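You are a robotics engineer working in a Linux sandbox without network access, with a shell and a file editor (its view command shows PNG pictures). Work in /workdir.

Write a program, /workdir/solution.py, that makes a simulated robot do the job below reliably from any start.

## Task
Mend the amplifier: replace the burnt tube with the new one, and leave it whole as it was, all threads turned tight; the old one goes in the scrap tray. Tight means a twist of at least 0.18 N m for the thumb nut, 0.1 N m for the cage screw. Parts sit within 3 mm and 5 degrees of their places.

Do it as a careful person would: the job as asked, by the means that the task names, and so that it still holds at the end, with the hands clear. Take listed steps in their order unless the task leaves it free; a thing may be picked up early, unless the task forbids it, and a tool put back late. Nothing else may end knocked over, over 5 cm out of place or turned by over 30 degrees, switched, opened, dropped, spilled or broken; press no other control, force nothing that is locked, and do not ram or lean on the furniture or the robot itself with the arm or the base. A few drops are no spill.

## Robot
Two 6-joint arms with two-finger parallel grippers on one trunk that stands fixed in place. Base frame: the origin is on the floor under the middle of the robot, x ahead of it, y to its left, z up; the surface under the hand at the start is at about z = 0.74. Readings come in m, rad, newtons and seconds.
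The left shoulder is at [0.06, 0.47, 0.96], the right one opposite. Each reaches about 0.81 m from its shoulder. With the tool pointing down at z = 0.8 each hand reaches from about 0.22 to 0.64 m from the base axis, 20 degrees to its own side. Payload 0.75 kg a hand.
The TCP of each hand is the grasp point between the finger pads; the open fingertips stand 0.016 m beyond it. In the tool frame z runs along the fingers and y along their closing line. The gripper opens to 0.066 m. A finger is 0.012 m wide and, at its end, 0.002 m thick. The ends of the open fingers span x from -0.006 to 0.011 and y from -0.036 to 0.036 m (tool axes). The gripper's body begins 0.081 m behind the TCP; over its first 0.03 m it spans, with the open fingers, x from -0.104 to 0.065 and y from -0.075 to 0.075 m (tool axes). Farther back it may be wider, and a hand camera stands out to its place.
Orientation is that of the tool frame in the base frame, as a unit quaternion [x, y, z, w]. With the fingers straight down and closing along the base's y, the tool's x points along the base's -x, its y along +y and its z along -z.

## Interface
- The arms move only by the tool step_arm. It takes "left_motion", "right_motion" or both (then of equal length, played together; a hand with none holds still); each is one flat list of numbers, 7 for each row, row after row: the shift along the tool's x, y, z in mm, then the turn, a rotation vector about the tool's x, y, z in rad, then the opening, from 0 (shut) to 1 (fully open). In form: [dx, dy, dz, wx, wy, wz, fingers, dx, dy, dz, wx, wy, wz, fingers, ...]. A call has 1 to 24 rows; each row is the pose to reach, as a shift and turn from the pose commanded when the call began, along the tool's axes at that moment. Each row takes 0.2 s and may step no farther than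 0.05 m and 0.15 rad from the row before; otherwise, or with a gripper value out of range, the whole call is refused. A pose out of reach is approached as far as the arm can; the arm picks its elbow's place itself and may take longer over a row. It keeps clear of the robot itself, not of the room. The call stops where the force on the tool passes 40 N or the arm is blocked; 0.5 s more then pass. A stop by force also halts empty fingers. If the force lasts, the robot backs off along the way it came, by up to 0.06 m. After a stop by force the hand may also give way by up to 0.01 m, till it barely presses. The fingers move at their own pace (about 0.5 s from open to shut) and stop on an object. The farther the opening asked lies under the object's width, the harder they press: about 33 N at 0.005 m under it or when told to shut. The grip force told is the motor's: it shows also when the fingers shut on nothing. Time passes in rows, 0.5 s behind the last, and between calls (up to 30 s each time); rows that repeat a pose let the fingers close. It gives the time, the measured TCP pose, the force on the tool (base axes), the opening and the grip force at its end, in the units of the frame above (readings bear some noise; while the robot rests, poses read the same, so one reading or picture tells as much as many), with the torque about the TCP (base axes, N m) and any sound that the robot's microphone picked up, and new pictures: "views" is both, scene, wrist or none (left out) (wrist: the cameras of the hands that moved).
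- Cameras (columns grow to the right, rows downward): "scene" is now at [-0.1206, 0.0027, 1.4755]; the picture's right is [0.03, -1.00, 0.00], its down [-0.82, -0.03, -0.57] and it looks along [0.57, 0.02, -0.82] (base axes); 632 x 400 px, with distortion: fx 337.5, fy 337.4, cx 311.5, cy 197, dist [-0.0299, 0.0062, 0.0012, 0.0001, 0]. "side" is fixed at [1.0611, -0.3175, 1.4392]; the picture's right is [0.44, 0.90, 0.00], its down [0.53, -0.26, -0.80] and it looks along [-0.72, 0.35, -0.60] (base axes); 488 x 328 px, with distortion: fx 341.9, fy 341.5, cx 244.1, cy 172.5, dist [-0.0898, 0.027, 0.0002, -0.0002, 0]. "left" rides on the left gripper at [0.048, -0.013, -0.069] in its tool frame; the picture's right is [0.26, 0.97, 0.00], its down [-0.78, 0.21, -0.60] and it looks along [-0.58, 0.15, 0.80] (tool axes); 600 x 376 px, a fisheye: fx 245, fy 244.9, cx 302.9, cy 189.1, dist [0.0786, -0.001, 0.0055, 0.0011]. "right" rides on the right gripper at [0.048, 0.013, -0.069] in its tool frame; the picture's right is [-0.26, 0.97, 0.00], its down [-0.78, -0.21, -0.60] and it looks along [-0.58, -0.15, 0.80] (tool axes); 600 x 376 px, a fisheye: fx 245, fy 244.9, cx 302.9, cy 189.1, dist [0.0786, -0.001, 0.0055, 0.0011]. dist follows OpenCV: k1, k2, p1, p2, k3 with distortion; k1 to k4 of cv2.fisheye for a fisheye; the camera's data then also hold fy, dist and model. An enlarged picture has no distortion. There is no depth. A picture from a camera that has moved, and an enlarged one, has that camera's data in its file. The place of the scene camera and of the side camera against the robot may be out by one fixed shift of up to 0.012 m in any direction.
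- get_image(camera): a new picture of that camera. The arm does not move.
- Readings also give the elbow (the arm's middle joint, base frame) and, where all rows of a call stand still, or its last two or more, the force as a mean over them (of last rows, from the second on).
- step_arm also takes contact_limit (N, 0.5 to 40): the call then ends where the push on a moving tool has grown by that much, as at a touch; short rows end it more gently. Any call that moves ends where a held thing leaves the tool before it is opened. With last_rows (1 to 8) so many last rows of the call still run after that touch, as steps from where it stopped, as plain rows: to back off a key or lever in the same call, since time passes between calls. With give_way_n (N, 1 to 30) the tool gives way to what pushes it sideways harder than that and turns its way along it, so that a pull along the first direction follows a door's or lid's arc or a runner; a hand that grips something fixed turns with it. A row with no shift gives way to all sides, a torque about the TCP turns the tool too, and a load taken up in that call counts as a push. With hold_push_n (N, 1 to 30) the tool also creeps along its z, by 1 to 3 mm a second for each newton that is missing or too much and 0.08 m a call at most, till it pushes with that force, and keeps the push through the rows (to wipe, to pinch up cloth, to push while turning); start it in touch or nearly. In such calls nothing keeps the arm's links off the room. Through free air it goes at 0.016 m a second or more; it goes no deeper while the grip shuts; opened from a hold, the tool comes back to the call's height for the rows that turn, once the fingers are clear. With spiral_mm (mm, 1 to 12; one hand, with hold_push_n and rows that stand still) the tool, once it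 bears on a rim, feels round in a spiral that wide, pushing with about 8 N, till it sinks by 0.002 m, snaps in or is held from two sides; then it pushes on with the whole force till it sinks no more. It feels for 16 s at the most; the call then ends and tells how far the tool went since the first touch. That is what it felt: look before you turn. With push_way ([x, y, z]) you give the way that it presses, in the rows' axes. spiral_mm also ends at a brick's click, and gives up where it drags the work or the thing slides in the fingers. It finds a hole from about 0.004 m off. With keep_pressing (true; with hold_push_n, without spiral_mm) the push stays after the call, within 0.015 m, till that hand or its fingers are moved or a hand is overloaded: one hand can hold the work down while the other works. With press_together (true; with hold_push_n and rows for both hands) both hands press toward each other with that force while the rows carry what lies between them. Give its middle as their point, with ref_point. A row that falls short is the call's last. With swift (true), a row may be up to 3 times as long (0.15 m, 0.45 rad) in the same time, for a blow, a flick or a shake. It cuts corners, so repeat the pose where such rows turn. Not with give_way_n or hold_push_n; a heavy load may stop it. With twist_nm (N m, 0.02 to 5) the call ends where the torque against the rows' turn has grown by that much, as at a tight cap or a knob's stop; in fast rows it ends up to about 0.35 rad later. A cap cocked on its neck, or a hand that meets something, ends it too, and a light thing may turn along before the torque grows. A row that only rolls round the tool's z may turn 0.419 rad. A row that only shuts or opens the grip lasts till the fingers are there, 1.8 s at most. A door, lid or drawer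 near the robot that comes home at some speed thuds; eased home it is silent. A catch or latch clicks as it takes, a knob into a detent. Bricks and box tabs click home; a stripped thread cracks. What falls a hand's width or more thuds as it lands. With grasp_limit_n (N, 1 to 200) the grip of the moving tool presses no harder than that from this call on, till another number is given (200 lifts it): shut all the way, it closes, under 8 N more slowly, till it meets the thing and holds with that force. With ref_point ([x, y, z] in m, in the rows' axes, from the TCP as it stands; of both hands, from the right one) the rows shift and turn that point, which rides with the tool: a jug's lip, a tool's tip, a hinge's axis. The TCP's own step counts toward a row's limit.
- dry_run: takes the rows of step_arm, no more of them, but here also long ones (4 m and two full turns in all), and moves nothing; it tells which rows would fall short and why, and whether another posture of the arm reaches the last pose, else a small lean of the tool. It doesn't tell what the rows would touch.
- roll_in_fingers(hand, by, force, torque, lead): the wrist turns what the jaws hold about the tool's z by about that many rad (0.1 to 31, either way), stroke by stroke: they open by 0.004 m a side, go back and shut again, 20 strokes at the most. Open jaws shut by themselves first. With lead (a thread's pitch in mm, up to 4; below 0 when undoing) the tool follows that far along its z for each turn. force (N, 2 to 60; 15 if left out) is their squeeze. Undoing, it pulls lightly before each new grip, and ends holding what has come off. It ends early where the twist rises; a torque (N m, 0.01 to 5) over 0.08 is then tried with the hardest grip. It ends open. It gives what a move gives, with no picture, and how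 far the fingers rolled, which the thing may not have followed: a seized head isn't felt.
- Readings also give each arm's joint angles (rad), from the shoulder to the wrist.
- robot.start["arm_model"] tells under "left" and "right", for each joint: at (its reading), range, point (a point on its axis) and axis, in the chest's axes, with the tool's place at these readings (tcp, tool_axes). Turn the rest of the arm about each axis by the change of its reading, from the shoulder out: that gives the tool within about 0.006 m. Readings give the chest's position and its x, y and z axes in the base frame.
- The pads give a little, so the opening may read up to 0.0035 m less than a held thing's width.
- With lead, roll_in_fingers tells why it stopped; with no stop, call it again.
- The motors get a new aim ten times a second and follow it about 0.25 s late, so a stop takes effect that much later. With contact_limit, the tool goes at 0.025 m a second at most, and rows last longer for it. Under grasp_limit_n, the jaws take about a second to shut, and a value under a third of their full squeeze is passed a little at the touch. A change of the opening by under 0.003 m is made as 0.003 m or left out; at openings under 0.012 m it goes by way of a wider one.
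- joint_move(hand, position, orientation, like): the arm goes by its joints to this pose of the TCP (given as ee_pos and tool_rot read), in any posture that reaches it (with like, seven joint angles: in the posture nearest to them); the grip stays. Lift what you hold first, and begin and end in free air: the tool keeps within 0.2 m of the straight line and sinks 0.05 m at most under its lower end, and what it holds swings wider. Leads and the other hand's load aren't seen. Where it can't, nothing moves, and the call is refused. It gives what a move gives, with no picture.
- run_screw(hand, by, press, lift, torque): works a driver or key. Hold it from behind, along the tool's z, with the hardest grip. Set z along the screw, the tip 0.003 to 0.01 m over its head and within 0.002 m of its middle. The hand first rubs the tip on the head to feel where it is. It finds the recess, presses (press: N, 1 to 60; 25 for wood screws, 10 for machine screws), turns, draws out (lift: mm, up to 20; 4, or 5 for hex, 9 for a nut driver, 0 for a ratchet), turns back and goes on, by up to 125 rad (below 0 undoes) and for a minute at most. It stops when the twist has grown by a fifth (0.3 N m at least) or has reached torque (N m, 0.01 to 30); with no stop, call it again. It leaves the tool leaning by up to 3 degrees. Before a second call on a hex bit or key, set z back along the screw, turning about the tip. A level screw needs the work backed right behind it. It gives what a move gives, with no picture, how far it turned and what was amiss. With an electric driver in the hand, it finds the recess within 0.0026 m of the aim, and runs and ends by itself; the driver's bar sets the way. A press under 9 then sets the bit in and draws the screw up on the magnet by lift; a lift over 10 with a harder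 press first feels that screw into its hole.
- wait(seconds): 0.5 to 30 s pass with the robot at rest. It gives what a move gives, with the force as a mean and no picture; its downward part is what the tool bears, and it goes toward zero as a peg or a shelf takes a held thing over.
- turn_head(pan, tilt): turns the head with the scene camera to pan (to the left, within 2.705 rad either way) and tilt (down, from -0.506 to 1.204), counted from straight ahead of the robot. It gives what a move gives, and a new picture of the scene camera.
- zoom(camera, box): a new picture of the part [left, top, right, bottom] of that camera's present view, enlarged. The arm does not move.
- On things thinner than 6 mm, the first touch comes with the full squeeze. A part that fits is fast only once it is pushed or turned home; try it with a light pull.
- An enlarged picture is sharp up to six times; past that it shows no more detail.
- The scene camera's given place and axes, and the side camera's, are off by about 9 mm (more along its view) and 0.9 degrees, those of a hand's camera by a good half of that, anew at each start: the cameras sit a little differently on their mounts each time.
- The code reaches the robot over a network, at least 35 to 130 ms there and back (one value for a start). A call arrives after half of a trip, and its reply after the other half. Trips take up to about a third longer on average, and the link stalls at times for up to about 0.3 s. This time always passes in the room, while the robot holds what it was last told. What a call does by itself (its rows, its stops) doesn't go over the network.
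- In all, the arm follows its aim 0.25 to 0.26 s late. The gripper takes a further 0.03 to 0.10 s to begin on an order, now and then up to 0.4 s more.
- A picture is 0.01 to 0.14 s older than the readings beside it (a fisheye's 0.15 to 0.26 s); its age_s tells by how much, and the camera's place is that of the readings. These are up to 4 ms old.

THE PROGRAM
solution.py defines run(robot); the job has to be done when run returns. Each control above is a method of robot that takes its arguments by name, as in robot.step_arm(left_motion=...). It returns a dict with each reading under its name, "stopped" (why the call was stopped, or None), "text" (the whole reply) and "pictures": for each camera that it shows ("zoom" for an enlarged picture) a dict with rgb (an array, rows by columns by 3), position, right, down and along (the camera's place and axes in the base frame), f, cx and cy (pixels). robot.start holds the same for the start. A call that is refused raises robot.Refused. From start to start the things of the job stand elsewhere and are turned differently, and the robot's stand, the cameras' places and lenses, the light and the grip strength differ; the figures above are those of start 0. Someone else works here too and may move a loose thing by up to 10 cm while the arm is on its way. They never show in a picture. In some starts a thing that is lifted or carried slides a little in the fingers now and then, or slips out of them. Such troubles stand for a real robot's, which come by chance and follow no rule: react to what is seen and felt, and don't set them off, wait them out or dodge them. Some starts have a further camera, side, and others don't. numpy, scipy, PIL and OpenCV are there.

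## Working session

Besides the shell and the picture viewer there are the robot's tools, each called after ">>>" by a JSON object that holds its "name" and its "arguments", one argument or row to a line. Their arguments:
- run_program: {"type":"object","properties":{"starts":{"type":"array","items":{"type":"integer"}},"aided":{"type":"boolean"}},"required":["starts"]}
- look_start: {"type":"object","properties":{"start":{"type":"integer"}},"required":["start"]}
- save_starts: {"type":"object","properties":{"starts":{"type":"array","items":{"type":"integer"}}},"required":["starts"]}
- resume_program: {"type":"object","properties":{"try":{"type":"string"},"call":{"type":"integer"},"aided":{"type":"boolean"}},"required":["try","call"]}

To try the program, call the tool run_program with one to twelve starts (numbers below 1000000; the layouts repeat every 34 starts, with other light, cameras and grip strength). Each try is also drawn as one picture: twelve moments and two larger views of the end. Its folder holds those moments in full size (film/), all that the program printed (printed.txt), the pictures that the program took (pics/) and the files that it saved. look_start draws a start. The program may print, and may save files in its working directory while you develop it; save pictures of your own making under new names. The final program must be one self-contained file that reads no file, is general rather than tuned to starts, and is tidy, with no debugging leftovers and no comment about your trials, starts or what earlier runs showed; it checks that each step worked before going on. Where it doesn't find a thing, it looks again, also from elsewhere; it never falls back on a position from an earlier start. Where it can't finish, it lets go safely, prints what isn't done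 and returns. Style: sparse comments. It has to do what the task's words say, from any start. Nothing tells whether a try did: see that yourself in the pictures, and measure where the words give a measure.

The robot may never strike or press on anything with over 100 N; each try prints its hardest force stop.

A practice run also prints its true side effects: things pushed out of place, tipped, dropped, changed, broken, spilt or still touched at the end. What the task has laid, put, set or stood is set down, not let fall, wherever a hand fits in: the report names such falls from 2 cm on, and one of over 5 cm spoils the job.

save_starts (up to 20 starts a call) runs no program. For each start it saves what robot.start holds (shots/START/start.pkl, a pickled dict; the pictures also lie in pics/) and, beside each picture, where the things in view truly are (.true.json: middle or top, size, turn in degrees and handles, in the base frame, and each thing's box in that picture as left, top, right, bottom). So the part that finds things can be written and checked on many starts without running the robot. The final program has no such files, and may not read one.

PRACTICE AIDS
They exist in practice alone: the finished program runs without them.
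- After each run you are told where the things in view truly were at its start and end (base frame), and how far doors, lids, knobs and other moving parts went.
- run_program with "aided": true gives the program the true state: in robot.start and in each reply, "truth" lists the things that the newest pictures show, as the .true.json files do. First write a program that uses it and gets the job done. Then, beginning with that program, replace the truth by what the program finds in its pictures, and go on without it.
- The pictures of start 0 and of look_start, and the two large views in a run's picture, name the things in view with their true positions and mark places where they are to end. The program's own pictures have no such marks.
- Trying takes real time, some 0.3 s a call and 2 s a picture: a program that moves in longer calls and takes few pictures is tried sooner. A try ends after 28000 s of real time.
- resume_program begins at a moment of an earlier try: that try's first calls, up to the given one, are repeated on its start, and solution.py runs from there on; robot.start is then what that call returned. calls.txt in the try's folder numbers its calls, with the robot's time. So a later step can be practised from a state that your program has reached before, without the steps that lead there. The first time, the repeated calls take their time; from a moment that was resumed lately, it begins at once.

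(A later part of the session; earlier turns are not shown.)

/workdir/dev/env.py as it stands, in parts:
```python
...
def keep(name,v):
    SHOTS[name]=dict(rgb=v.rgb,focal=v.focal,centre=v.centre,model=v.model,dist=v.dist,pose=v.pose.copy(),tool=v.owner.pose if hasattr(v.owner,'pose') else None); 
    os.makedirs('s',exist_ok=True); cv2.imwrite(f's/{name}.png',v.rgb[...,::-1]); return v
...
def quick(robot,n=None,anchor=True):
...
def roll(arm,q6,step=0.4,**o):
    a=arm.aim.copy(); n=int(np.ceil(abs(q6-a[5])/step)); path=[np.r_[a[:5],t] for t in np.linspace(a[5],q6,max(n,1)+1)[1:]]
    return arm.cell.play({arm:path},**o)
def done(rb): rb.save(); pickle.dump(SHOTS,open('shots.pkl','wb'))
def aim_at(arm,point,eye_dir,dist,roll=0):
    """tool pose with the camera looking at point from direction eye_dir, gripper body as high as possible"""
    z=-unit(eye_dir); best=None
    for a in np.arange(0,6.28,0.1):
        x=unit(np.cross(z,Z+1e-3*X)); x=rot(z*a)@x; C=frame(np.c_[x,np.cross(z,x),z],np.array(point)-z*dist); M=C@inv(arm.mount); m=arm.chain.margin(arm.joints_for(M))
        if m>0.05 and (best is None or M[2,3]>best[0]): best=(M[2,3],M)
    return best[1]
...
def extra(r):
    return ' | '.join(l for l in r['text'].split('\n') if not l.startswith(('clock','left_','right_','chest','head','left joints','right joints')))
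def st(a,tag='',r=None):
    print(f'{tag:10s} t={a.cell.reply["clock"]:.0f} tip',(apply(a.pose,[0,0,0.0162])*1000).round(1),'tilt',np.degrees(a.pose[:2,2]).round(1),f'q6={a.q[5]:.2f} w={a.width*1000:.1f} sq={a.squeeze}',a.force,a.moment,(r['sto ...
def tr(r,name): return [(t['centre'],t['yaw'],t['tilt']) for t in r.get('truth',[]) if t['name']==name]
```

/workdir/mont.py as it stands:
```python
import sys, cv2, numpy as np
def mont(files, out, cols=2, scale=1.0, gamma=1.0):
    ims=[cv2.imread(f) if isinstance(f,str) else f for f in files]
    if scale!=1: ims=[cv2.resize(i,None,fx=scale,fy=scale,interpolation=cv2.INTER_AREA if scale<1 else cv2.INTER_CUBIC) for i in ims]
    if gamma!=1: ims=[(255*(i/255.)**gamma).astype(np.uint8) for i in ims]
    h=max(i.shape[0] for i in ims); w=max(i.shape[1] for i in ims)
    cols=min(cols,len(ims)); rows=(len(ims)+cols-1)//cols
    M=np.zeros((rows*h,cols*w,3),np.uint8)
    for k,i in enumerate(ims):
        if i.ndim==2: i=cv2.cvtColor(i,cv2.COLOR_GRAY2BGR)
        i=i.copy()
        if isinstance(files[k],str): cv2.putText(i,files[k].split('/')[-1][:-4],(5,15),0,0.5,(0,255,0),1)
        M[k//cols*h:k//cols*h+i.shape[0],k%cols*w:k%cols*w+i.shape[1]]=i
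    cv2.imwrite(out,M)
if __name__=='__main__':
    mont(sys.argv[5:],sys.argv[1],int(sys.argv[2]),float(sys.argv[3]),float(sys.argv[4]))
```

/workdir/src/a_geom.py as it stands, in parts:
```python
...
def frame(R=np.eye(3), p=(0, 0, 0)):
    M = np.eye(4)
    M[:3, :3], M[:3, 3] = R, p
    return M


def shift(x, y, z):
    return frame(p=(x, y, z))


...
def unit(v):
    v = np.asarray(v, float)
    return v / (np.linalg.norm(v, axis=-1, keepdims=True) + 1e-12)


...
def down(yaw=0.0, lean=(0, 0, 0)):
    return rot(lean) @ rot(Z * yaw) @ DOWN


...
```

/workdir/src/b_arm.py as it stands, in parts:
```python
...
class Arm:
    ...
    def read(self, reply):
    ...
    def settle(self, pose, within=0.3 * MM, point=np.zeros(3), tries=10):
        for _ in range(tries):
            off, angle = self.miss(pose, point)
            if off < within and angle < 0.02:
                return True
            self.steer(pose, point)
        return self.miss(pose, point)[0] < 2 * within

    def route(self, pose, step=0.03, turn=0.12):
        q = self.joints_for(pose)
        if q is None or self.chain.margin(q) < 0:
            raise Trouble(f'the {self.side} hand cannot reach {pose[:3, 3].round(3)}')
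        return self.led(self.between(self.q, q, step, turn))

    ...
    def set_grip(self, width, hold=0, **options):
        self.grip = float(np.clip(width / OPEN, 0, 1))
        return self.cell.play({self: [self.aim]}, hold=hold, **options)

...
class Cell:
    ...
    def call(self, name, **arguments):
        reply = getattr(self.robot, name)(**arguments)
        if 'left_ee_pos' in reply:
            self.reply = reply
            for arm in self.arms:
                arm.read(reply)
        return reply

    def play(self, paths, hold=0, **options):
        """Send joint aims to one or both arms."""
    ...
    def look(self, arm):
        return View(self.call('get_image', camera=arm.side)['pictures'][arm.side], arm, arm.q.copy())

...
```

>>> {"name": "resume_program", "arguments": {
  "try": "010_start0",
  "call": 152,
  "aided": true
}}

```text
start 0: the program ran to its end; ended at 314 s after 73 calls; force stops 0; side effects: pa screw0 is still touched; picture: runs/011_start0/film.png
truly, at the start (base frame, m): tube retainer bar middle [0.409, 0.134, 0.879], turned -90.0 degrees; tube cage middle [0.409, 0.11, 0.873], turned -90.0 degrees; rectifier tube middle [0.409, 0.044, 0.838], turned -90.0 degrees; tube middle [0.409, 0.098, 0.842], turned -90.0 degrees; tube middle [0.317, -0.064, 0.755], turned 11.0 degrees; thumb nut middle [0.409, 0.134, 0.893], turned -90.0 degrees; cage screw middle [0.409, 0.218, 0.916], turned -90.0 degrees; cage screw middle [0.409, 0.002, 0.916], turned -90.0 degrees; burnt tube middle [0.409, 0.17, 0.842], turned -90.0 degrees; scrap top [0.47, -0.274, 0.744], turned -108.0 degrees; tube power amplifier middle [0.445, 0.11, 0.829], turned -90.0 degrees; cross screwdriver middle [0.497, -0.129,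 0.755], turned -6.0 degrees; scrap tray middle [0.47, -0.274, 0.756], turned -108.0 degrees
truly, at the end (base frame, m): tube retainer bar middle [0.409, 0.134, 0.879], turned -90.0 degrees; tube cage middle [0.409, 0.11, 0.873], turned -90.0 degrees; rectifier tube middle [0.409, 0.044, 0.838], turned -90.0 degrees; tube middle [0.409, 0.098, 0.842], turned -90.0 degrees; tube middle [0.317, -0.064, 0.755], turned 11.0 degrees; thumb nut middle [0.409, 0.134, 0.893], turned -90.0 degrees; cage screw middle [0.409, 0.218, 0.916], turned 10.0 degrees; cage screw middle [0.409, 0.002, 0.916], turned -90.0 degrees; burnt tube middle [0.409, 0.17, 0.842], turned -90.0 degrees; scrap top [0.47, -0.274, 0.744], turned -108.0 degrees; tube power amplifier middle [0.445, 0.11, 0.829], turned -90.0 degrees; leaflet middle [0.702, 0.244, 0.873], turned -76.0 degrees; scrap tray middle [0.47, -0.274, 0.756], turned -108.0 degrees; cross screwdriver middle [0.497, -0.129, 0.755], turned -6.0 degrees
 
   lag -0.0082 ([0.409, 0.218, 0.917], 158.0, 0)
t          t=292 tip [407.9 217.9 919.8] tilt [ 0.2 -0.4] q6=-2.79 w=9.6 sq=32.9 [-1.5 -0.3  0.1] [-0.03  0.09  0.06]  
   lag -0.0142 ([0.409, 0.218, 0.917], 136.0, 0)
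shut       t=300 tip [408.2 217.4 921.5] tilt [ 0.3 -0.5] q6=2.79 w=9.2 sq=33.1 [ 5.6 -3.1  2.5] [0.1  0.25 0.07]  
t          t=301 tip [407.9 217.4 921.4] tilt [ 0.3 -0.5] q6=2.41 w=9.2 sq=33.0 [ 3.3 -2.8  3.9] [ 0.17  0.19 -0.02]  
   lag -0.0126 ([0.409, 0.218, 0.917], 115.0, 0)
t          t=302 tip [407.9 217.3 921.3] tilt [ 0.3 -0.6] q6=2.01 w=9.2 sq=33.1 [ 6.3 -5.3  5.2] [-0.1  -0.1  -0.04]  
   lag -0.0126 ([0.409, 0.218, 0.917], 92.0, 0)
t          t=303 tip [407.5 217.4 921. ] tilt [ 0.2 -0.5] q6=1.61 w=9.2 sq=33.1 [ 3.8 -4.   5.1] [ 0.06 -0.08 -0.01]  
   lag -0.0103 ([0.409, 0.218, 0.917], 69.0, 0)
t          t=304 tip [407.3 217.6 921. ] tilt [ 0.1 -0.5] q6=1.21 w=9.2 sq=33.0 [ 1.6 -1.7  2. ] [-0.26 -0.07  0.12]  
   lag -0.01 ([0.409, 0.218, 0.916], 46.0, 0)
tt         t=305 tip [407.2 217.6 921.1] tilt [ 0.1 -0.5] q6=1.18 w=9.2 sq=32.8 [-1.8  0.8  0.6] [-0.17 -0.14  0.07]  
   lag -0.0124 ([0.409, 0.218, 0.916], 45.0, 0)
tt         t=306 tip [407.2 217.6 921. ] tilt [ 0.1 -0.5] q6=1.15 w=9.2 sq=33.2 [-1.7  1.4 -0.2] [-0.22 -0.09  0.1 ]  
   lag -0.0074 ([0.409, 0.218, 0.916], 43.0, 0)
tt         t=307 tip [407.1 217.7 921. ] tilt [ 0.1 -0.5] q6=1.12 w=9.2 sq=32.9 [-0.6  0.9  0.1] [-0.18 -0.11  0.05]  
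   lag -0.0067 ([0.409, 0.218, 0.916], 41.0, 0)
tt         t=308 tip [407.2 217.8 921. ] tilt [ 0.1 -0.4] q6=1.09 w=9.2 sq=33.1 [-1.7  0.3  0.8] [-0.21 -0.05  0.08]  
   lag -0.0069 ([0.409, 0.218, 0.916], 40.0, 0)
tt         t=309 tip [407.2 217.8 921. ] tilt [ 0.1 -0.4] q6=1.06 w=9.2 sq=33.3 [-1.2  0.3  0.6] [-0.12 -0.03  0.07]  
   lag -0.0081 ([0.409, 0.218, 0.916], 38.0, 0)
tt         t=310 tip [407.2 217.7 921.1] tilt [ 0.1 -0.4] q6=1.03 w=9.2 sq=33.3 [-1.6  0.6  0.3] [-0.21 -0.03  0.1 ]  
   lag -0.0058 ([0.409, 0.218, 0.916], 36.0, 0)
tt         t=312 tip [407.2 217.9 921. ] tilt [ 0.1 -0.4] q6=1.00 w=9.2 sq=33.4 [ 4.  -2.7  3.3] [0.32 0.25 0.03]  
   lag -0.0061 ([0.409, 0.218, 0.916], 35.0, 0)
tt         t=313 tip [407.2 217.8 921. ] tilt [ 0.1 -0.5] q6=0.97 w=9.2 sq=33.6 [-1.6  0.6  0.6] [-0.28 -0.09  0.07]  
   lag -0.0111 ([0.409, 0.218, 0.916], 33.0, 0)
tt         t=314 tip [407.3 218.  921.1] tilt [ 0.1 -0.4] q6=0.56 w=9.2 sq=33.4 [ 2.8 -3.1  4.1] [0.23 0.2  0.01]  
   lag -0.0047 ([0.409, 0.218, 0.916], 10.0, 0)
```

```bash
cd /workdir; head -3 runs/011_start0/printed.txt | cut -c1-600; tail -1 runs/011_start0/calls.txt; cat > solution.py <<'EOF'
exec(open('/workdir/dev/env.py').read())
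def run(robot):
    rb,cell=quick(robot,0,False); L,R=cell.arms
    L.aim[5]=L.q[5]-0.0047
    try:
        def show(r): print(f'q6={L.q[5]:.3f} lag={L.aim[5]-L.q[5]:.4f} mz={L.moment[2]} w={L.width}',tr(r,'cage screw')[0],r['stopped'],extra(r))
        for k in range(12):
            r=roll(L,L.aim[5]-0.25,hold=1); show(r)
        r=roll(L,L.aim[5]+0.02,hold=1); show(r)
        r=roll(L,L.aim[5]+0.02,hold=1); show(r)
        r=L.set_grip(0.02); r=roll(L,2.8); r=L.set_grip(0,hold=1); show(r)
        for k in range(6):
            r=roll(L,L.aim[5]-0.01,hold=1); show(r)
        for k in range(4):
            r=roll(L,L.aim[5]-0.05,hold=1); show(r)
        r=roll(L,L.aim[5]-3,twist_nm=0.15); show(r)
    finally: done(rb)
EOF
```

```text
/workdir/runs/011_start0 ['stopped', 'text', 'clock', 'left_ee_pos', 'left_tool_rot', 'left_ft_force', 'left_moment', 'left_gripper_width', 'left_grip_force', 'left_joint angles', 'left_elbow', 'right_ee_pos', 'right_tool_rot', 'right_ft_force', 'right_moment', 'right_gripper_width', 'right_grip_force', 'right_joint angles', 'right_elbow', "left joints allow a turn about the tool's z of", 'chest position', 'chest axes', 'head pan, tilt', 'truth', 'pictures', 'arm_model']
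shut       t=226 tip [408.2 217.6 920.2] tilt [ 0.5 -0.3] q6=2.80 w=9.6 sq=33.4 [ 7.2 -6.2  5.2] [0.22 0.24 0.01]  
turned     t=230 tip [407.8 217.9 920. ] tilt [ 0.3 -0.6] q6=-2.79 w=9.6 sq=33.0 [ 0.5 -0.7  0.2] [0.19 0.21 0.01]  
225 313.9 s step_arm
```

>>> {"name": "resume_program", "arguments": {
  "try": "011_start0",
  "call": 225,
  "aided": true
}}

```text
start 0: the program ran to its end; ended at 345 s after 28 calls; force stops 0; side effects: pa screw0 is still touched; picture: runs/012_start0/film.png
truly, at the start (base frame, m): tube retainer bar middle [0.409, 0.134, 0.879], turned -90.0 degrees; tube cage middle [0.409, 0.11, 0.873], turned -90.0 degrees; rectifier tube middle [0.409, 0.044, 0.838], turned -90.0 degrees; tube middle [0.409, 0.098, 0.842], turned -90.0 degrees; tube middle [0.317, -0.064, 0.755], turned 11.0 degrees; thumb nut middle [0.409, 0.134, 0.893], turned -90.0 degrees; cage screw middle [0.409, 0.218, 0.916], turned -90.0 degrees; cage screw middle [0.409, 0.002, 0.916], turned -90.0 degrees; burnt tube middle [0.409, 0.17, 0.842], turned -90.0 degrees; scrap top [0.47, -0.274, 0.744], turned -108.0 degrees; tube power amplifier middle [0.445, 0.11, 0.829], turned -90.0 degrees; cross screwdriver middle [0.497, -0.129, 0.755], turned -6.0 degrees; scrap tray middle [0.47, -0.274, 0.756], turned -108.0 degrees
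truly, at the end (base frame, m): tube retainer bar middle [0.409, 0.134, 0.879], turned -90.0 degrees; tube cage middle [0.409, 0.11, 0.873], turned -90.0 degrees; rectifier tube middle [0.409, 0.044, 0.838], turned -90.0 degrees; tube middle [0.409, 0.098, 0.842], turned -90.0 degrees; tube middle [0.317, -0.064, 0.755], turned 11.0 degrees; thumb nut middle [0.409, 0.134, 0.893], turned -90.0 degrees; cage screw middle [0.409, 0.218, 0.916], turned -142.0 degrees; cage screw middle [0.409, 0.002, 0.916], turned -90.0 degrees; burnt tube middle [0.409, 0.17, 0.842], turned -90.0 degrees; scrap top [0.47, -0.274, 0.744], turned -108.0 degrees; tube power amplifier middle [0.445, 0.11, 0.829], turned -90.0 degrees; leaflet middle [0.702, 0.244, 0.873], turned -76.0 degrees; scrap tray middle [0.47, -0.274, 0.756], turned -108.0 degrees; cross screwdriver middle [0.497, -0.129, 0.755], turned -6.0 degrees
q6=0.312 lag=-0.0023 mz=0.0 w=0.0092 ([0.409, 0.218, 0.916], -4.0, 0) None 
q6=0.061 lag=-0.0014 mz=0.06 w=0.0092 ([0.409, 0.218, 0.916], -19.0, 0) None 
q6=-0.187 lag=-0.0025 mz=0.05 w=0.0092 ([0.409, 0.218, 0.916], -33.0, 0) None 
q6=-0.431 lag=-0.0086 mz=0.08 w=0.0092 ([0.409, 0.218, 0.916], -47.0, 0) None 
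q6=-0.685 lag=-0.0052 mz=0.07 w=0.0092 ([0.409, 0.218, 0.916], -61.0, 0) None 
q6=-0.939 lag=-0.0014 mz=0.09 w=0.0092 ([0.409, 0.218, 0.916], -75.0, 0) None 
q6=-1.181 lag=-0.0088 mz=0.07 w=0.0092 ([0.409, 0.218, 0.916], -89.0, 0) None 
q6=-1.436 lag=-0.0039 mz=0.11 w=0.0092 ([0.409, 0.218, 0.916], -104.0, 0) None 
q6=-1.688 lag=-0.0016 mz=0.02 w=0.0092 ([0.409, 0.218, 0.916], -118.0, 0) None 
q6=-1.936 lag=-0.0042 mz=0.08 w=0.0088 ([0.409, 0.218, 0.916], -127.0, 0) None 
q6=-2.176 lag=-0.0136 mz=0.17 w=0.0088 ([0.409, 0.218, 0.916], -135.0, 0) None 
q6=-2.419 lag=-0.0205 mz=0.25 w=0.0092 ([0.409, 0.218, 0.916], -140.0, 0) None 
q6=-2.421 lag=0.0014 mz=-0.02 w=0.0092 ([0.409, 0.218, 0.916], -140.0, 0) None 
q6=-2.403 lag=0.0034 mz=0.02 w=0.0088 ([0.409, 0.218, 0.916], -140.0, 0) None 
q6=2.798 lag=0.0022 mz=-0.04 w=0.0092 ([0.409, 0.218, 0.916], -140.0, 0) None 
q6=2.798 lag=-0.0078 mz=0.05 w=0.0092 ([0.409, 0.218, 0.916], -140.0, 0) None 
q6=2.790 lag=-0.0099 mz=0.11 w=0.0092 ([0.409, 0.218, 0.916], -140.0, 0) None 
q6=2.781 lag=-0.0111 mz=0.16 w=0.0092 ([0.409, 0.218, 0.916], -140.0, 0) None 
q6=2.772 lag=-0.0116 mz=0.12 w=0.0092 ([0.409, 0.218, 0.916], -140.0, 0) None 
q6=2.758 lag=-0.0077 mz=0.03 w=0.0092 ([0.409, 0.218, 0.916], -140.0, 0) None 
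q6=2.750 lag=-0.0095 mz=0.09 w=0.0092 ([0.409, 0.218, 0.916], -140.0, 0) None 
q6=2.704 lag=-0.0136 mz=0.07 w=0.0092 ([0.409, 0.218, 0.916], -140.0, 0) None 
q6=2.651 lag=-0.0109 mz=0.16 w=0.0092 ([0.409, 0.218, 0.916], -140.0, 0) None 
q6=2.601 lag=-0.0110 mz=0.08 w=0.0088 ([0.409, 0.218, 0.916], -140.0, 0) None 
q6=2.552 lag=-0.0119 mz=0.11 w=0.0088 ([0.409, 0.218, 0.916], -140.0, 0) None 
q6=-0.442 lag=-0.0183 mz=0.14 w=0.0092 ([0.409, 0.218, 0.916], -142.0, 0) None
```

```bash
cd /workdir; cat runs/012_start0/printed.txt | cut -c1-250
```

```text
q6=0.312 lag=-0.0023 mz=0.0 w=0.0092 ([0.409, 0.218, 0.916], -4.0, 0) None 
q6=0.061 lag=-0.0014 mz=0.06 w=0.0092 ([0.409, 0.218, 0.916], -19.0, 0) None 
q6=-0.187 lag=-0.0025 mz=0.05 w=0.0092 ([0.409, 0.218, 0.916], -33.0, 0) None 
q6=-0.431 lag=-0.0086 mz=0.08 w=0.0092 ([0.409, 0.218, 0.916], -47.0, 0) None 
q6=-0.685 lag=-0.0052 mz=0.07 w=0.0092 ([0.409, 0.218, 0.916], -61.0, 0) None 
q6=-0.939 lag=-0.0014 mz=0.09 w=0.0092 ([0.409, 0.218, 0.916], -75.0, 0) None 
q6=-1.181 lag=-0.0088 mz=0.07 w=0.0092 ([0.409, 0.218, 0.916], -89.0, 0) None 
q6=-1.436 lag=-0.0039 mz=0.11 w=0.0092 ([0.409, 0.218, 0.916], -104.0, 0) None 
q6=-1.688 lag=-0.0016 mz=0.02 w=0.0092 ([0.409, 0.218, 0.916], -118.0, 0) None 
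q6=-1.936 lag=-0.0042 mz=0.08 w=0.0088 ([0.409, 0.218, 0.916], -127.0, 0) None 
q6=-2.176 lag=-0.0136 mz=0.17 w=0.0088 ([0.409, 0.218, 0.916], -135.0, 0) None 
q6=-2.419 lag=-0.0205 mz=0.25 w=0.0092 ([0.409, 0.218, 0.916], -140.0, 0) None 
q6=-2.421 lag=0.0014 mz=-0.02 w=0.0092 ([0.409, 0.218, 0.916], -140.0, 0) None 
q6=-2.403 lag=0.0034 mz=0.02 w=0.0088 ([0.409, 0.218, 0.916], -140.0, 0) None 
q6=2.798 lag=0.0022 mz=-0.04 w=0.0092 ([0.409, 0.218, 0.916], -140.0, 0) None 
q6=2.798 lag=-0.0078 mz=0.05 w=0.0092 ([0.409, 0.218, 0.916], -140.0, 0) None 
q6=2.790 lag=-0.0099 mz=0.11 w=0.0092 ([0.409, 0.218, 0.916], -140.0, 0) None 
q6=2.781 lag=-0.0111 mz=0.16 w=0.0092 ([0.409, 0.218, 0.916], -140.0, 0) None 
q6=2.772 lag=-0.0116 mz=0.12 w=0.0092 ([0.409, 0.218, 0.916], -140.0, 0) None 
q6=2.758 lag=-0.0077 mz=0.03 w=0.0092 ([0.409, 0.218, 0.916], -140.0, 0) None 
q6=2.750 lag=-0.0095 mz=0.09 w=0.0092 ([0.409, 0.218, 0.916], -140.0, 0) None 
q6=2.704 lag=-0.0136 mz=0.07 w=0.0092 ([0.409, 0.218, 0.916], -140.0, 0) None 
q6=2.651 lag=-0.0109 mz=0.16 w=0.0092 ([0.409, 0.218, 0.916], -140.0, 0) None 
q6=2.601 lag=-0.0110 mz=0.08 w=0.0088 ([0.409, 0.218, 0.916], -140.0, 0) None 
q6=2.552 lag=-0.0119 mz=0.11 w=0.0088 ([0.409, 0.218, 0.916], -140.0, 0) None 
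q6=-0.442 lag=-0.0183 mz=0.14 w=0.0092 ([0.409, 0.218, 0.916], -142.0, 0) None 
```

```bash
cd /workdir; cat > solution.py <<'EOF'
exec(open('/workdir/dev/env.py').read())
def run(robot):
    rb,cell=quick(robot,0,False); L,R=cell.arms
    L.aim[5]=L.q[5]-0.0047
    try:
        def show(r,tag=''): print(f'{tag} t={r["clock"]:.1f} q6={L.q[5]:.3f} lag={L.aim[5]-L.q[5]:.4f} mz={L.moment[2]} w={L.width}',tr(r,'cage screw')[0][1],r['stopped'],extra(r))
        def turn(by,step,**o):
            n=int(round(abs(by)/step)); rows=[]
            for k in range(1,n+1): rows+=[0,0,0,0,0,by*k/n,0]
            r=cell.call('step_arm',left_motion=rows,**o); return r
        r=turn(0.9,0.1); show(r,'to -42')
        for tw in (0.02,0.04,0.06,0.08,0.10,0.12,0.14,0.16,0.18,0.2,0.23,0.26):
            for k in range(3):
                r=turn(-0.03,0.03); 
                r=turn(0.72,0.03,twist_nm=tw); show(r,f'tw {tw}')
                if r['stopped']: break
            if L.q[5]<-2: 
                L.set_grip(0.02); L.aim[5]=L.q[5]; roll(L,2.8); L.set_grip(0,hold=1)
    finally: done(rb)
EOF
```

```text
(no output)
```

>>> {"name": "resume_program", "arguments": {
  "try": "011_start0",
  "call": 225,
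  "aided": true
}}

```text
start 0: the program ran to its end; ended at 457 s after 49 calls; force stops 0; side effects: pa screw0 is still touched; picture: runs/013_start0/film.png
truly, at the start (base frame, m): tube retainer bar middle [0.409, 0.134, 0.879], turned -90.0 degrees; tube cage middle [0.409, 0.11, 0.873], turned -90.0 degrees; rectifier tube middle [0.409, 0.044, 0.838], turned -90.0 degrees; tube middle [0.409, 0.098, 0.842], turned -90.0 degrees; tube middle [0.317, -0.064, 0.755], turned 11.0 degrees; thumb nut middle [0.409, 0.134, 0.893], turned -90.0 degrees; cage screw middle [0.409, 0.218, 0.916], turned -90.0 degrees; cage screw middle [0.409, 0.002, 0.916], turned -90.0 degrees; burnt tube middle [0.409, 0.17, 0.842], turned -90.0 degrees; scrap top [0.47, -0.274, 0.744], turned -108.0 degrees; tube power amplifier middle [0.445, 0.11, 0.829], turned -90.0 degrees; cross screwdriver middle [0.497, -0.129, 0.755], turned -6.0 degrees; scrap tray middle [0.47, -0.274, 0.756], turned -108.0 degrees
truly, at the end (base frame, m): tube retainer bar middle [0.409, 0.134, 0.879], turned -90.0 degrees; tube cage middle [0.409, 0.11, 0.873], turned -90.0 degrees; rectifier tube middle [0.409, 0.044, 0.838], turned -90.0 degrees; tube middle [0.409, 0.098, 0.842], turned -90.0 degrees; tube middle [0.317, -0.064, 0.755], turned 11.0 degrees; thumb nut middle [0.409, 0.134, 0.893], turned -90.0 degrees; cage screw middle [0.409, 0.218, 0.916], turned -122.0 degrees; burnt tube middle [0.409, 0.17, 0.842], turned -90.0 degrees; scrap top [0.47, -0.274, 0.744], turned -108.0 degrees; tube power amplifier middle [0.445, 0.11, 0.829], turned -90.0 degrees; leaflet middle [0.702, 0.244, 0.873], turned -76.0 degrees; scrap tray middle [0.47, -0.274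, 0.756], turned -108.0 degrees; cross screwdriver middle [0.497, -0.129, 0.755], turned -6.0 degrees
e amount asked; the commanded pose is now the measured one stopped in row 7 (left hand): the torque grew by the amount asked; the commanded pose is now the measured one
tw 0.08 t=348.6 q6=-2.087 lag=2.6471 mz=-0.08 w=0.0088 -132.0 stopped in row 7 (left hand): the torque grew by the amount asked; the commanded pose is now the measured one stopped in row 7 (left hand): the torque grew by the amount asked; the commanded pose is now the measured one
tw 0.1 t=359.1 q6=2.580 lag=0.2196 mz=-0.14 w=0.0088 -134.0 stopped in row 10 (left hand): the torque grew by the amount asked; the commanded pose is now the measured one stopped in row 10 (left hand): the torque grew by the amount asked; the commanded pose is now the measured one
tw 0.12 t=361.3 q6=2.543 lag=0.2573 mz=-0.08 w=0.0092 -136.0 stopped in row 4 (left hand): the torque grew by the amount asked; the commanded pose is now the measured one stopped in row 4 (left hand): the torque grew by the amount asked; the commanded pose is now the measured one
tw 0.14 t=364.2 q6=2.464 lag=0.3360 mz=0.01 w=0.0092 -137.0 stopped in row 5 (left hand): the torque grew by the amount asked; the commanded pose is now the measured one stopped in row 5 (left hand): the torque grew by the amount asked; the commanded pose is now the measured one
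tw 0.16 t=366.7 q6=2.412 lag=0.3876 mz=-0.08 w=0.0092 -138.0 stopped in row 4 (left hand): the torque grew by the amount asked; the commanded pose is now the measured one stopped in row 4 (left hand): the torque grew by the amount asked; the commanded pose is now the measured one
tw 0.18 t=374.4 q6=1.749 lag=1.0512 mz=0.18 w=0.0088 -140.0 None 
tw 0.18 t=383.7 q6=1.052 lag=1.7476 mz=0.11 w=0.0092 -140.0 None 
tw 0.18 t=392.2 q6=0.362 lag=2.4378 mz=0.12 w=0.0088 -141.0 None 
tw 0.2 t=400.7 q6=-0.320 lag=3.1201 mz=0.18 w=0.0096 -141.0 None 
tw 0.2 t=409.2 q6=-1.016 lag=3.8157 mz=0.19 w=0.0092 -141.0 None 
tw 0.2 t=417.7 q6=-1.705 lag=4.5054 mz=0.12 w=0.0092 -142.0 None 
tw 0.23 t=427.0 q6=-2.412 lag=5.2120 mz=-0.07 w=0.0072 -142.0 None 
tw 0.23 t=432.7 q6=-2.855 lag=5.6553 mz=0.03 w=0.0 -43.0 stopped in row 17 (left hand): the held thing left the tool; the commanded pose is now the measured one stopped in row 17 (left hand): the held thing left the tool; the commanded pose is now the measured one
tw 0.26 t=444.6 q6=2.117 lag=0.6829 mz=0.03 w=0.0092 -46.0 None 
tw 0.26 t=450.8 q6=1.424 lag=1.3764 mz=0.04 w=0.0092 -86.0 None 
tw 0.26 t=456.9 q6=0.741 lag=2.0594 mz=0.11 w=0.0092 -122.0 None
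```

```bash
cd /workdir; cat runs/013_start0/printed.txt | cut -c1-250 | head -12
```

```text
to -42 t=316.2 q6=-0.332 lag=0.8916 mz=0.04 w=0.0092 -41.0 None 
tw 0.02 t=325.9 q6=-1.016 lag=1.5761 mz=0.09 w=0.0092 -80.0 None 
tw 0.02 t=336.1 q6=-1.714 lag=2.2737 mz=0.12 w=0.0088 -118.0 None 
tw 0.02 t=339.1 q6=-1.794 lag=2.3535 mz=-0.03 w=0.0088 -122.0 stopped in row 5 (left hand): the torque grew by the amount asked; the commanded pose is now the measured one stopped in row 5 (left hand): the torque grew by the amount asked; the command
tw 0.04 t=341.3 q6=-1.817 lag=2.3769 mz=-0.06 w=0.0088 -123.0 stopped in row 3 (left hand): the torque grew by the amount asked; the commanded pose is now the measured one stopped in row 3 (left hand): the torque grew by the amount asked; the command
tw 0.06 t=345.1 q6=-1.957 lag=2.5174 mz=-0.03 w=0.0088 -127.0 stopped in row 7 (left hand): the torque grew by the amount asked; the commanded pose is now the measured one stopped in row 7 (left hand): the torque grew by the amount asked; the command
tw 0.08 t=348.6 q6=-2.087 lag=2.6471 mz=-0.08 w=0.0088 -132.0 stopped in row 7 (left hand): the torque grew by the amount asked; the commanded pose is now the measured one stopped in row 7 (left hand): the torque grew by the amount asked; the command
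tw 0.1 t=359.1 q6=2.580 lag=0.2196 mz=-0.14 w=0.0088 -134.0 stopped in row 10 (left hand): the torque grew by the amount asked; the commanded pose is now the measured one stopped in row 10 (left hand): the torque grew by the amount asked; the command
tw 0.12 t=361.3 q6=2.543 lag=0.2573 mz=-0.08 w=0.0092 -136.0 stopped in row 4 (left hand): the torque grew by the amount asked; the commanded pose is now the measured one stopped in row 4 (left hand): the torque grew by the amount asked; the commande
tw 0.14 t=364.2 q6=2.464 lag=0.3360 mz=0.01 w=0.0092 -137.0 stopped in row 5 (left hand): the torque grew by the amount asked; the commanded pose is now the measured one stopped in row 5 (left hand): the torque grew by the amount asked; the commanded
tw 0.16 t=366.7 q6=2.412 lag=0.3876 mz=-0.08 w=0.0092 -138.0 stopped in row 4 (left hand): the torque grew by the amount asked; the commanded pose is now the measured one stopped in row 4 (left hand): the torque grew by the amount asked; the commande
tw 0.18 t=374.4 q6=1.749 lag=1.0512 mz=0.18 w=0.0088 -140.0 None 
```

```bash
cd /workdir; python mont.py v/a.png 2 1.2 0.7 runs/006_start0/s/full{0,1,3,4}.png
```

```text
(no output)
```

View /workdir/v/a.png

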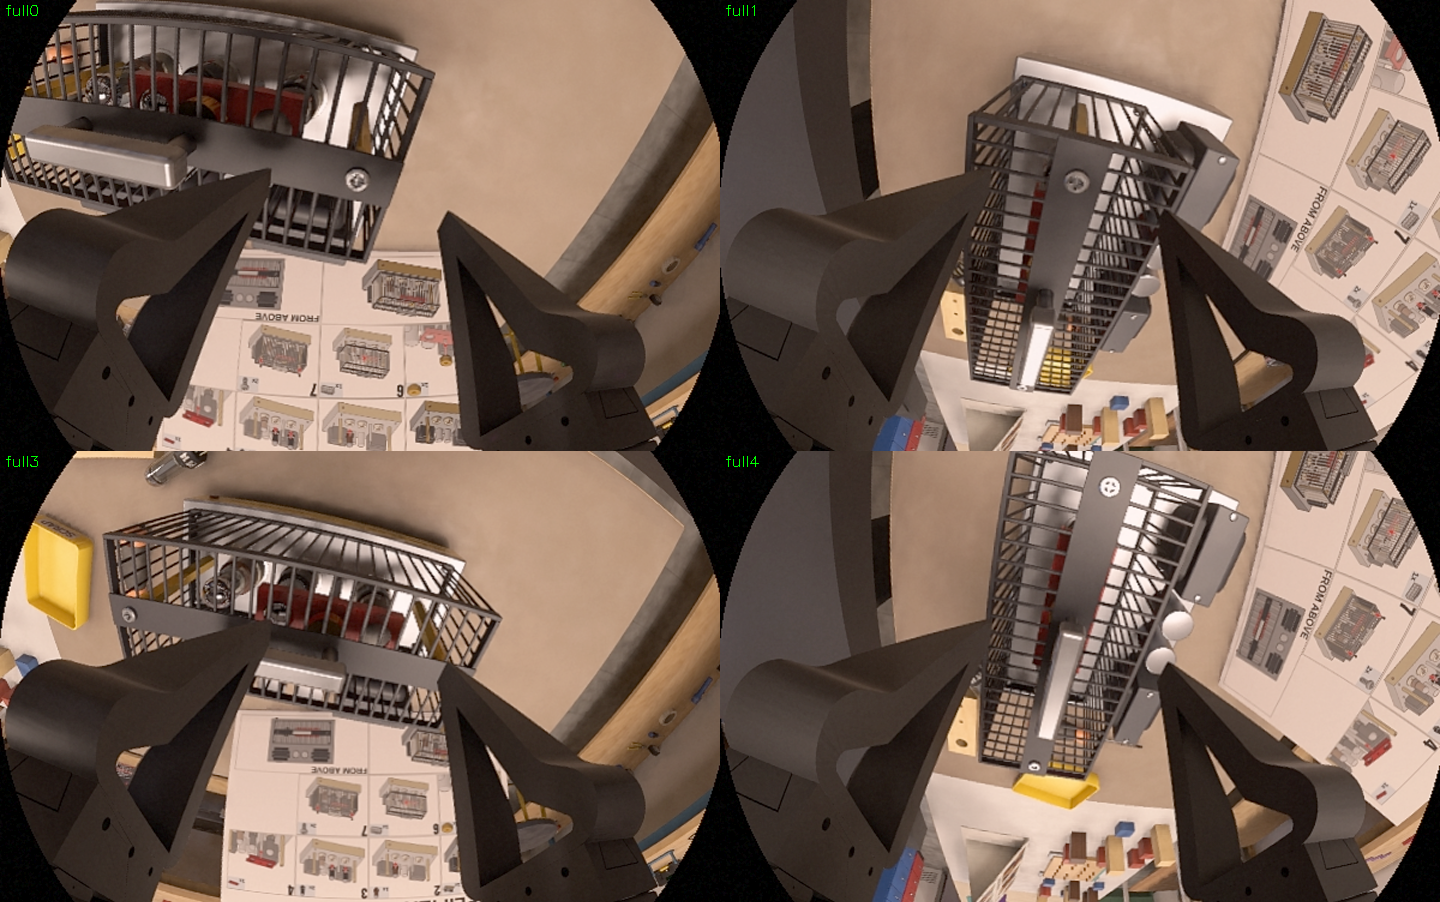

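```bash
cd /workdir; cat > solution.py <<'EOF'
exec(open('/workdir/dev/env.py').read())
P=np.array([0.0,0.0,0.0162])
def at(arm,S,h):
    M=arm.pose; x=unit(M[:3,0]*[1,1,0]); return frame(np.c_[x,np.cross(-Z,x),-Z],S+Z*h)@shift(*-P)
def undo(cell,A,S):
    A.grip=0.02/OPEN
    A.go(frame(down(0),S+Z*0.06)); roll(A,-2.9,0.415)
    A.go(at(A,S,0.008)); A.settle(at(A,S,0.008),0.6*MM,P,4)
    for i in range(7):
        A.settle(at(A,S,0.0005),0.8*MM,P,4)
        r=A.set_grip(0); r=roll(A,2.9,0.415); st(A,'turned',r); print(i,tr(r,'cage screw'))
        A.set_grip(0.02)
        if i<6: roll(A,-2.9,0.415)
    A.go(at(A,S,0.07))
def run(robot):
    rb,cell=quick(robot); L,R=cell.arms
    try:
        cell.play({R:R.route(frame(down(0.5),[0.3,-0.25,1.05]))})
        undo(cell,L,np.array([0.4085,0.2180,0.9205]))
        L.go(frame(down(-0.5),[0.35,0.35,1.05]))
        undo(cell,R,np.array([0.4085,0.002,0.9205]))
        R.go(aim_at(R,[0.409,0.05,0.88],[-0.3,-0.8,0.5],0.3))
        H=np.array([0.4085,0.11,0.944]); L.grip=0.04/OPEN
        L.go(frame(down(-np.pi/2),H+Z*0.05)); keep('h0',cell.look(L)); L.go(frame(down(-np.pi/2),H)); L.settle(frame(down(-np.pi/2),H),0.6*MM); st(L,'at handle'); keep('h1',cell.look(L))
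        keep('r0',cell.look(R))
    finally: done(rb)
EOF
```

```text
(no output)
```

>>> {"name": "run_program", "arguments": {
  "starts": [0],
  "aided": true
}}

```text
start 0: the program crashed; ended at 92 s after 60 calls; force stops 0; side effects: none; picture: runs/014_start0/film.png
truly, at the start (base frame, m): tube retainer bar middle [0.409, 0.134, 0.879], turned -90.0 degrees; tube cage middle [0.409, 0.11, 0.873], turned -90.0 degrees; rectifier tube middle [0.409, 0.044, 0.838], turned -90.0 degrees; tube middle [0.409, 0.098, 0.842], turned -90.0 degrees; tube middle [0.317, -0.064, 0.755], turned 11.0 degrees; thumb nut middle [0.409, 0.134, 0.893], turned -90.0 degrees; cage screw middle [0.409, 0.218, 0.916], turned -90.0 degrees; cage screw middle [0.409, 0.002, 0.916], turned -90.0 degrees; burnt tube middle [0.409, 0.17, 0.842], turned -90.0 degrees; scrap top [0.47, -0.274, 0.744], turned -108.0 degrees; tube power amplifier middle [0.445, 0.11, 0.829], turned -90.0 degrees; cross screwdriver middle [0.497, -0.129, 0.755], turned -6.0 degrees; scrap tray middle [0.47, -0.274, 0.756], turned -108.0 degrees
truly, at the end (base frame, m): tube retainer bar middle [0.409, 0.134, 0.879], turned -90.0 degrees; tube cage middle [0.409, 0.11, 0.873], turned -90.0 degrees; rectifier tube middle [0.409, 0.044, 0.838], turned -90.0 degrees; tube middle [0.409, 0.098, 0.842], turned -90.0 degrees; tube middle [0.317, -0.064, 0.755], turned 11.0 degrees; thumb nut middle [0.409, 0.134, 0.893], turned -90.0 degrees; cage screw middle [0.409, 0.218, 0.922], turned 57.0 degrees; cage screw middle [0.409, 0.002, 0.916], turned -90.0 degrees; burnt tube middle [0.409, 0.17, 0.842], turned -90.0 degrees; scrap top [0.47, -0.274, 0.744], turned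 -108.0 degrees; scrap tray middle [0.47, -0.274, 0.756], turned -108.0 degrees; tube power amplifier middle [0.445, 0.11, 0.829], turned -90.0 degrees; cross screwdriver middle [0.497, -0.129, 0.755], turned -6.0 degrees; leaflet middle [0.702, 0.244, 0.873], turned -76.0 degrees
turned     t=18 tip [407.6 218.1 921.7] tilt [ 0.5 -0.2] q6=2.89 w=8.8 sq=32.8 [-8.3  8.  -0.5] [-0.05 -0.29 -0.02]  
0 [([0.409, 0.218, 0.917], -118.0, 0), ([0.409, 0.002, 0.916], -90.0, 0)]
turned     t=30 tip [408.2 217.6 922.5] tilt [ 0.5 -0.4] q6=2.88 w=9.2 sq=33.1 [-3.9  2.  -0.8] [ 0.31  0.07 -0.03]  
1 [([0.409, 0.218, 0.918], -149.0, 0), ([0.409, 0.002, 0.916], -90.0, 0)]
turned     t=42 tip [408.2 217.4 922.5] tilt [ 0.4 -0.6] q6=2.90 w=9.6 sq=32.6 [-4.2  1.9 -0.1] [ 0.06 -0.25 -0.07]  
2 [([0.409, 0.218, 0.919], -177.0, 0), ([0.409, 0.002, 0.916], -90.0, 0)]
turned     t=52 tip [408.1 217.8 921. ] tilt [ 0.8 -0.4] q6=2.88 w=9.6 sq=32.5 [-2.4  1.2  1. ] [ 0.   -0.23 -0.04]  
3 [([0.409, 0.218, 0.92], 149.0, 0), ([0.409, 0.002, 0.916], -90.0, 0)]
turned     t=62 tip [408.7 216.9 921.6] tilt [ 0.8 -0.7] q6=2.88 w=9.6 sq=32.7 [-3.   0.8 -0.2] [ 0.22  0.19 -0.01]  
4 [([0.409, 0.218, 0.921], 117.0, 0), ([0.409, 0.002, 0.916], -90.0, 0)]
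turned     t=72 tip [408.3 217.5 921.5] tilt [ 0.8 -0.4] q6=2.89 w=9.6 sq=33.2 [ 1.3 -3.  -0.4] [0.09 0.13 0.  ]  
5 [([0.409, 0.218, 0.921], 86.0, 0), ([0.409, 0.002, 0.916], -90.0, 0)]
turned     t=83 tip [408.7 217.6 923.1] tilt [ 0.5 -0.7] q6=2.88 w=9.6 sq=32.6 [-4.4  0.9 -0.2] [ 0.23  0.14 -0.06]  
6 [([0.409, 0.218, 0.923], 56.0, 2), ([0.409, 0.002, 0.916], -90.0, 0)]
Traceback (most recent call last):
  File "solution.py", line 21, in run
    undo(cell,R,np.array([0.4085,0.002,0.9205]))
    ~~~~^^^^^^^^^^^^^^^^^^^^^^^^^^^^^^^^^^^^^^^^
  File "solution.py", line 7, in undo
    A.go(frame(down(0),S+Z*0.06)); roll(A,-2.9,0.415)
    ~~~~^^^^^^^^^^^^^^^^^^^^^^^^^
  File "/workdir/src/b_arm.py", line 189, in go
    return self.cell.play({self: self.route(pose, step)}, **options)
                                 ~~~~~~~~~~^^^^^^^^^^^^
  File "/workdir/src/b_arm.py", line 185, in route
    raise Trouble(f'the {self.side} hand cannot reach {pose[:3, 3].round(3)}')
<run_path>.Trouble: the right hand cannot reach [0.408 0.002 0.98 ]
```

```bash
cd /workdir; tail -1 runs/014_start0/calls.txt;  python mont.py v/a.png 2 1.2 0.7 runs/014_start0/s/{h0,h1,r0}.png
```

```text
60 91.8 s step_arm[ WARN:0@0.005] global loadsave.cpp:275 findDecoder imread_('runs/014_start0/s/h0.png'): can't open/read file: check file path/integrity
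[ WARN:0@0.005] global loadsave.cpp:275 findDecoder imread_('runs/014_start0/s/h1.png'): can't open/read file: check file path/integrity
[ WARN:0@0.005] global loadsave.cpp:275 findDecoder imread_('runs/014_start0/s/r0.png'): can't open/read file: check file path/integrity
Traceback (most recent call last):
  File "/workdir/mont.py", line 16, in <module>
    mont(sys.argv[5:],sys.argv[1],int(sys.argv[2]),float(sys.argv[3]),float(sys.argv[4]))
    ~~~~^^^^^^^^^^^^^^^^^^^^^^^^^^^^^^^^^^^^^^^^^^^^^^^^^^^^^^^^^^^^^^^^^^^^^^^^^^^^^^^^^
  File "/workdir/mont.py", line 4, in mont
    if scale!=1: ims=[cv2.resize(i,None,fx=scale,fy=scale,interpolation=cv2.INTER_AREA if scale<1 else cv2.INTER_CUBIC) for i in ims]
                      ~~~~~~~~~~^^^^^^^^^^^^^^^^^^^^^^^^^^^^^^^^^^^^^^^^^^^^^^^^^^^^^^^^^^^^^^^^^^^^^^^^^^^^^^^^^^^^^^^
cv2.error: OpenCV(4.12.0) /io/opencv/modules/imgproc/src/resize.cpp:4208: error: (-215:Assertion failed) !ssize.empty() in function 'resize'
```

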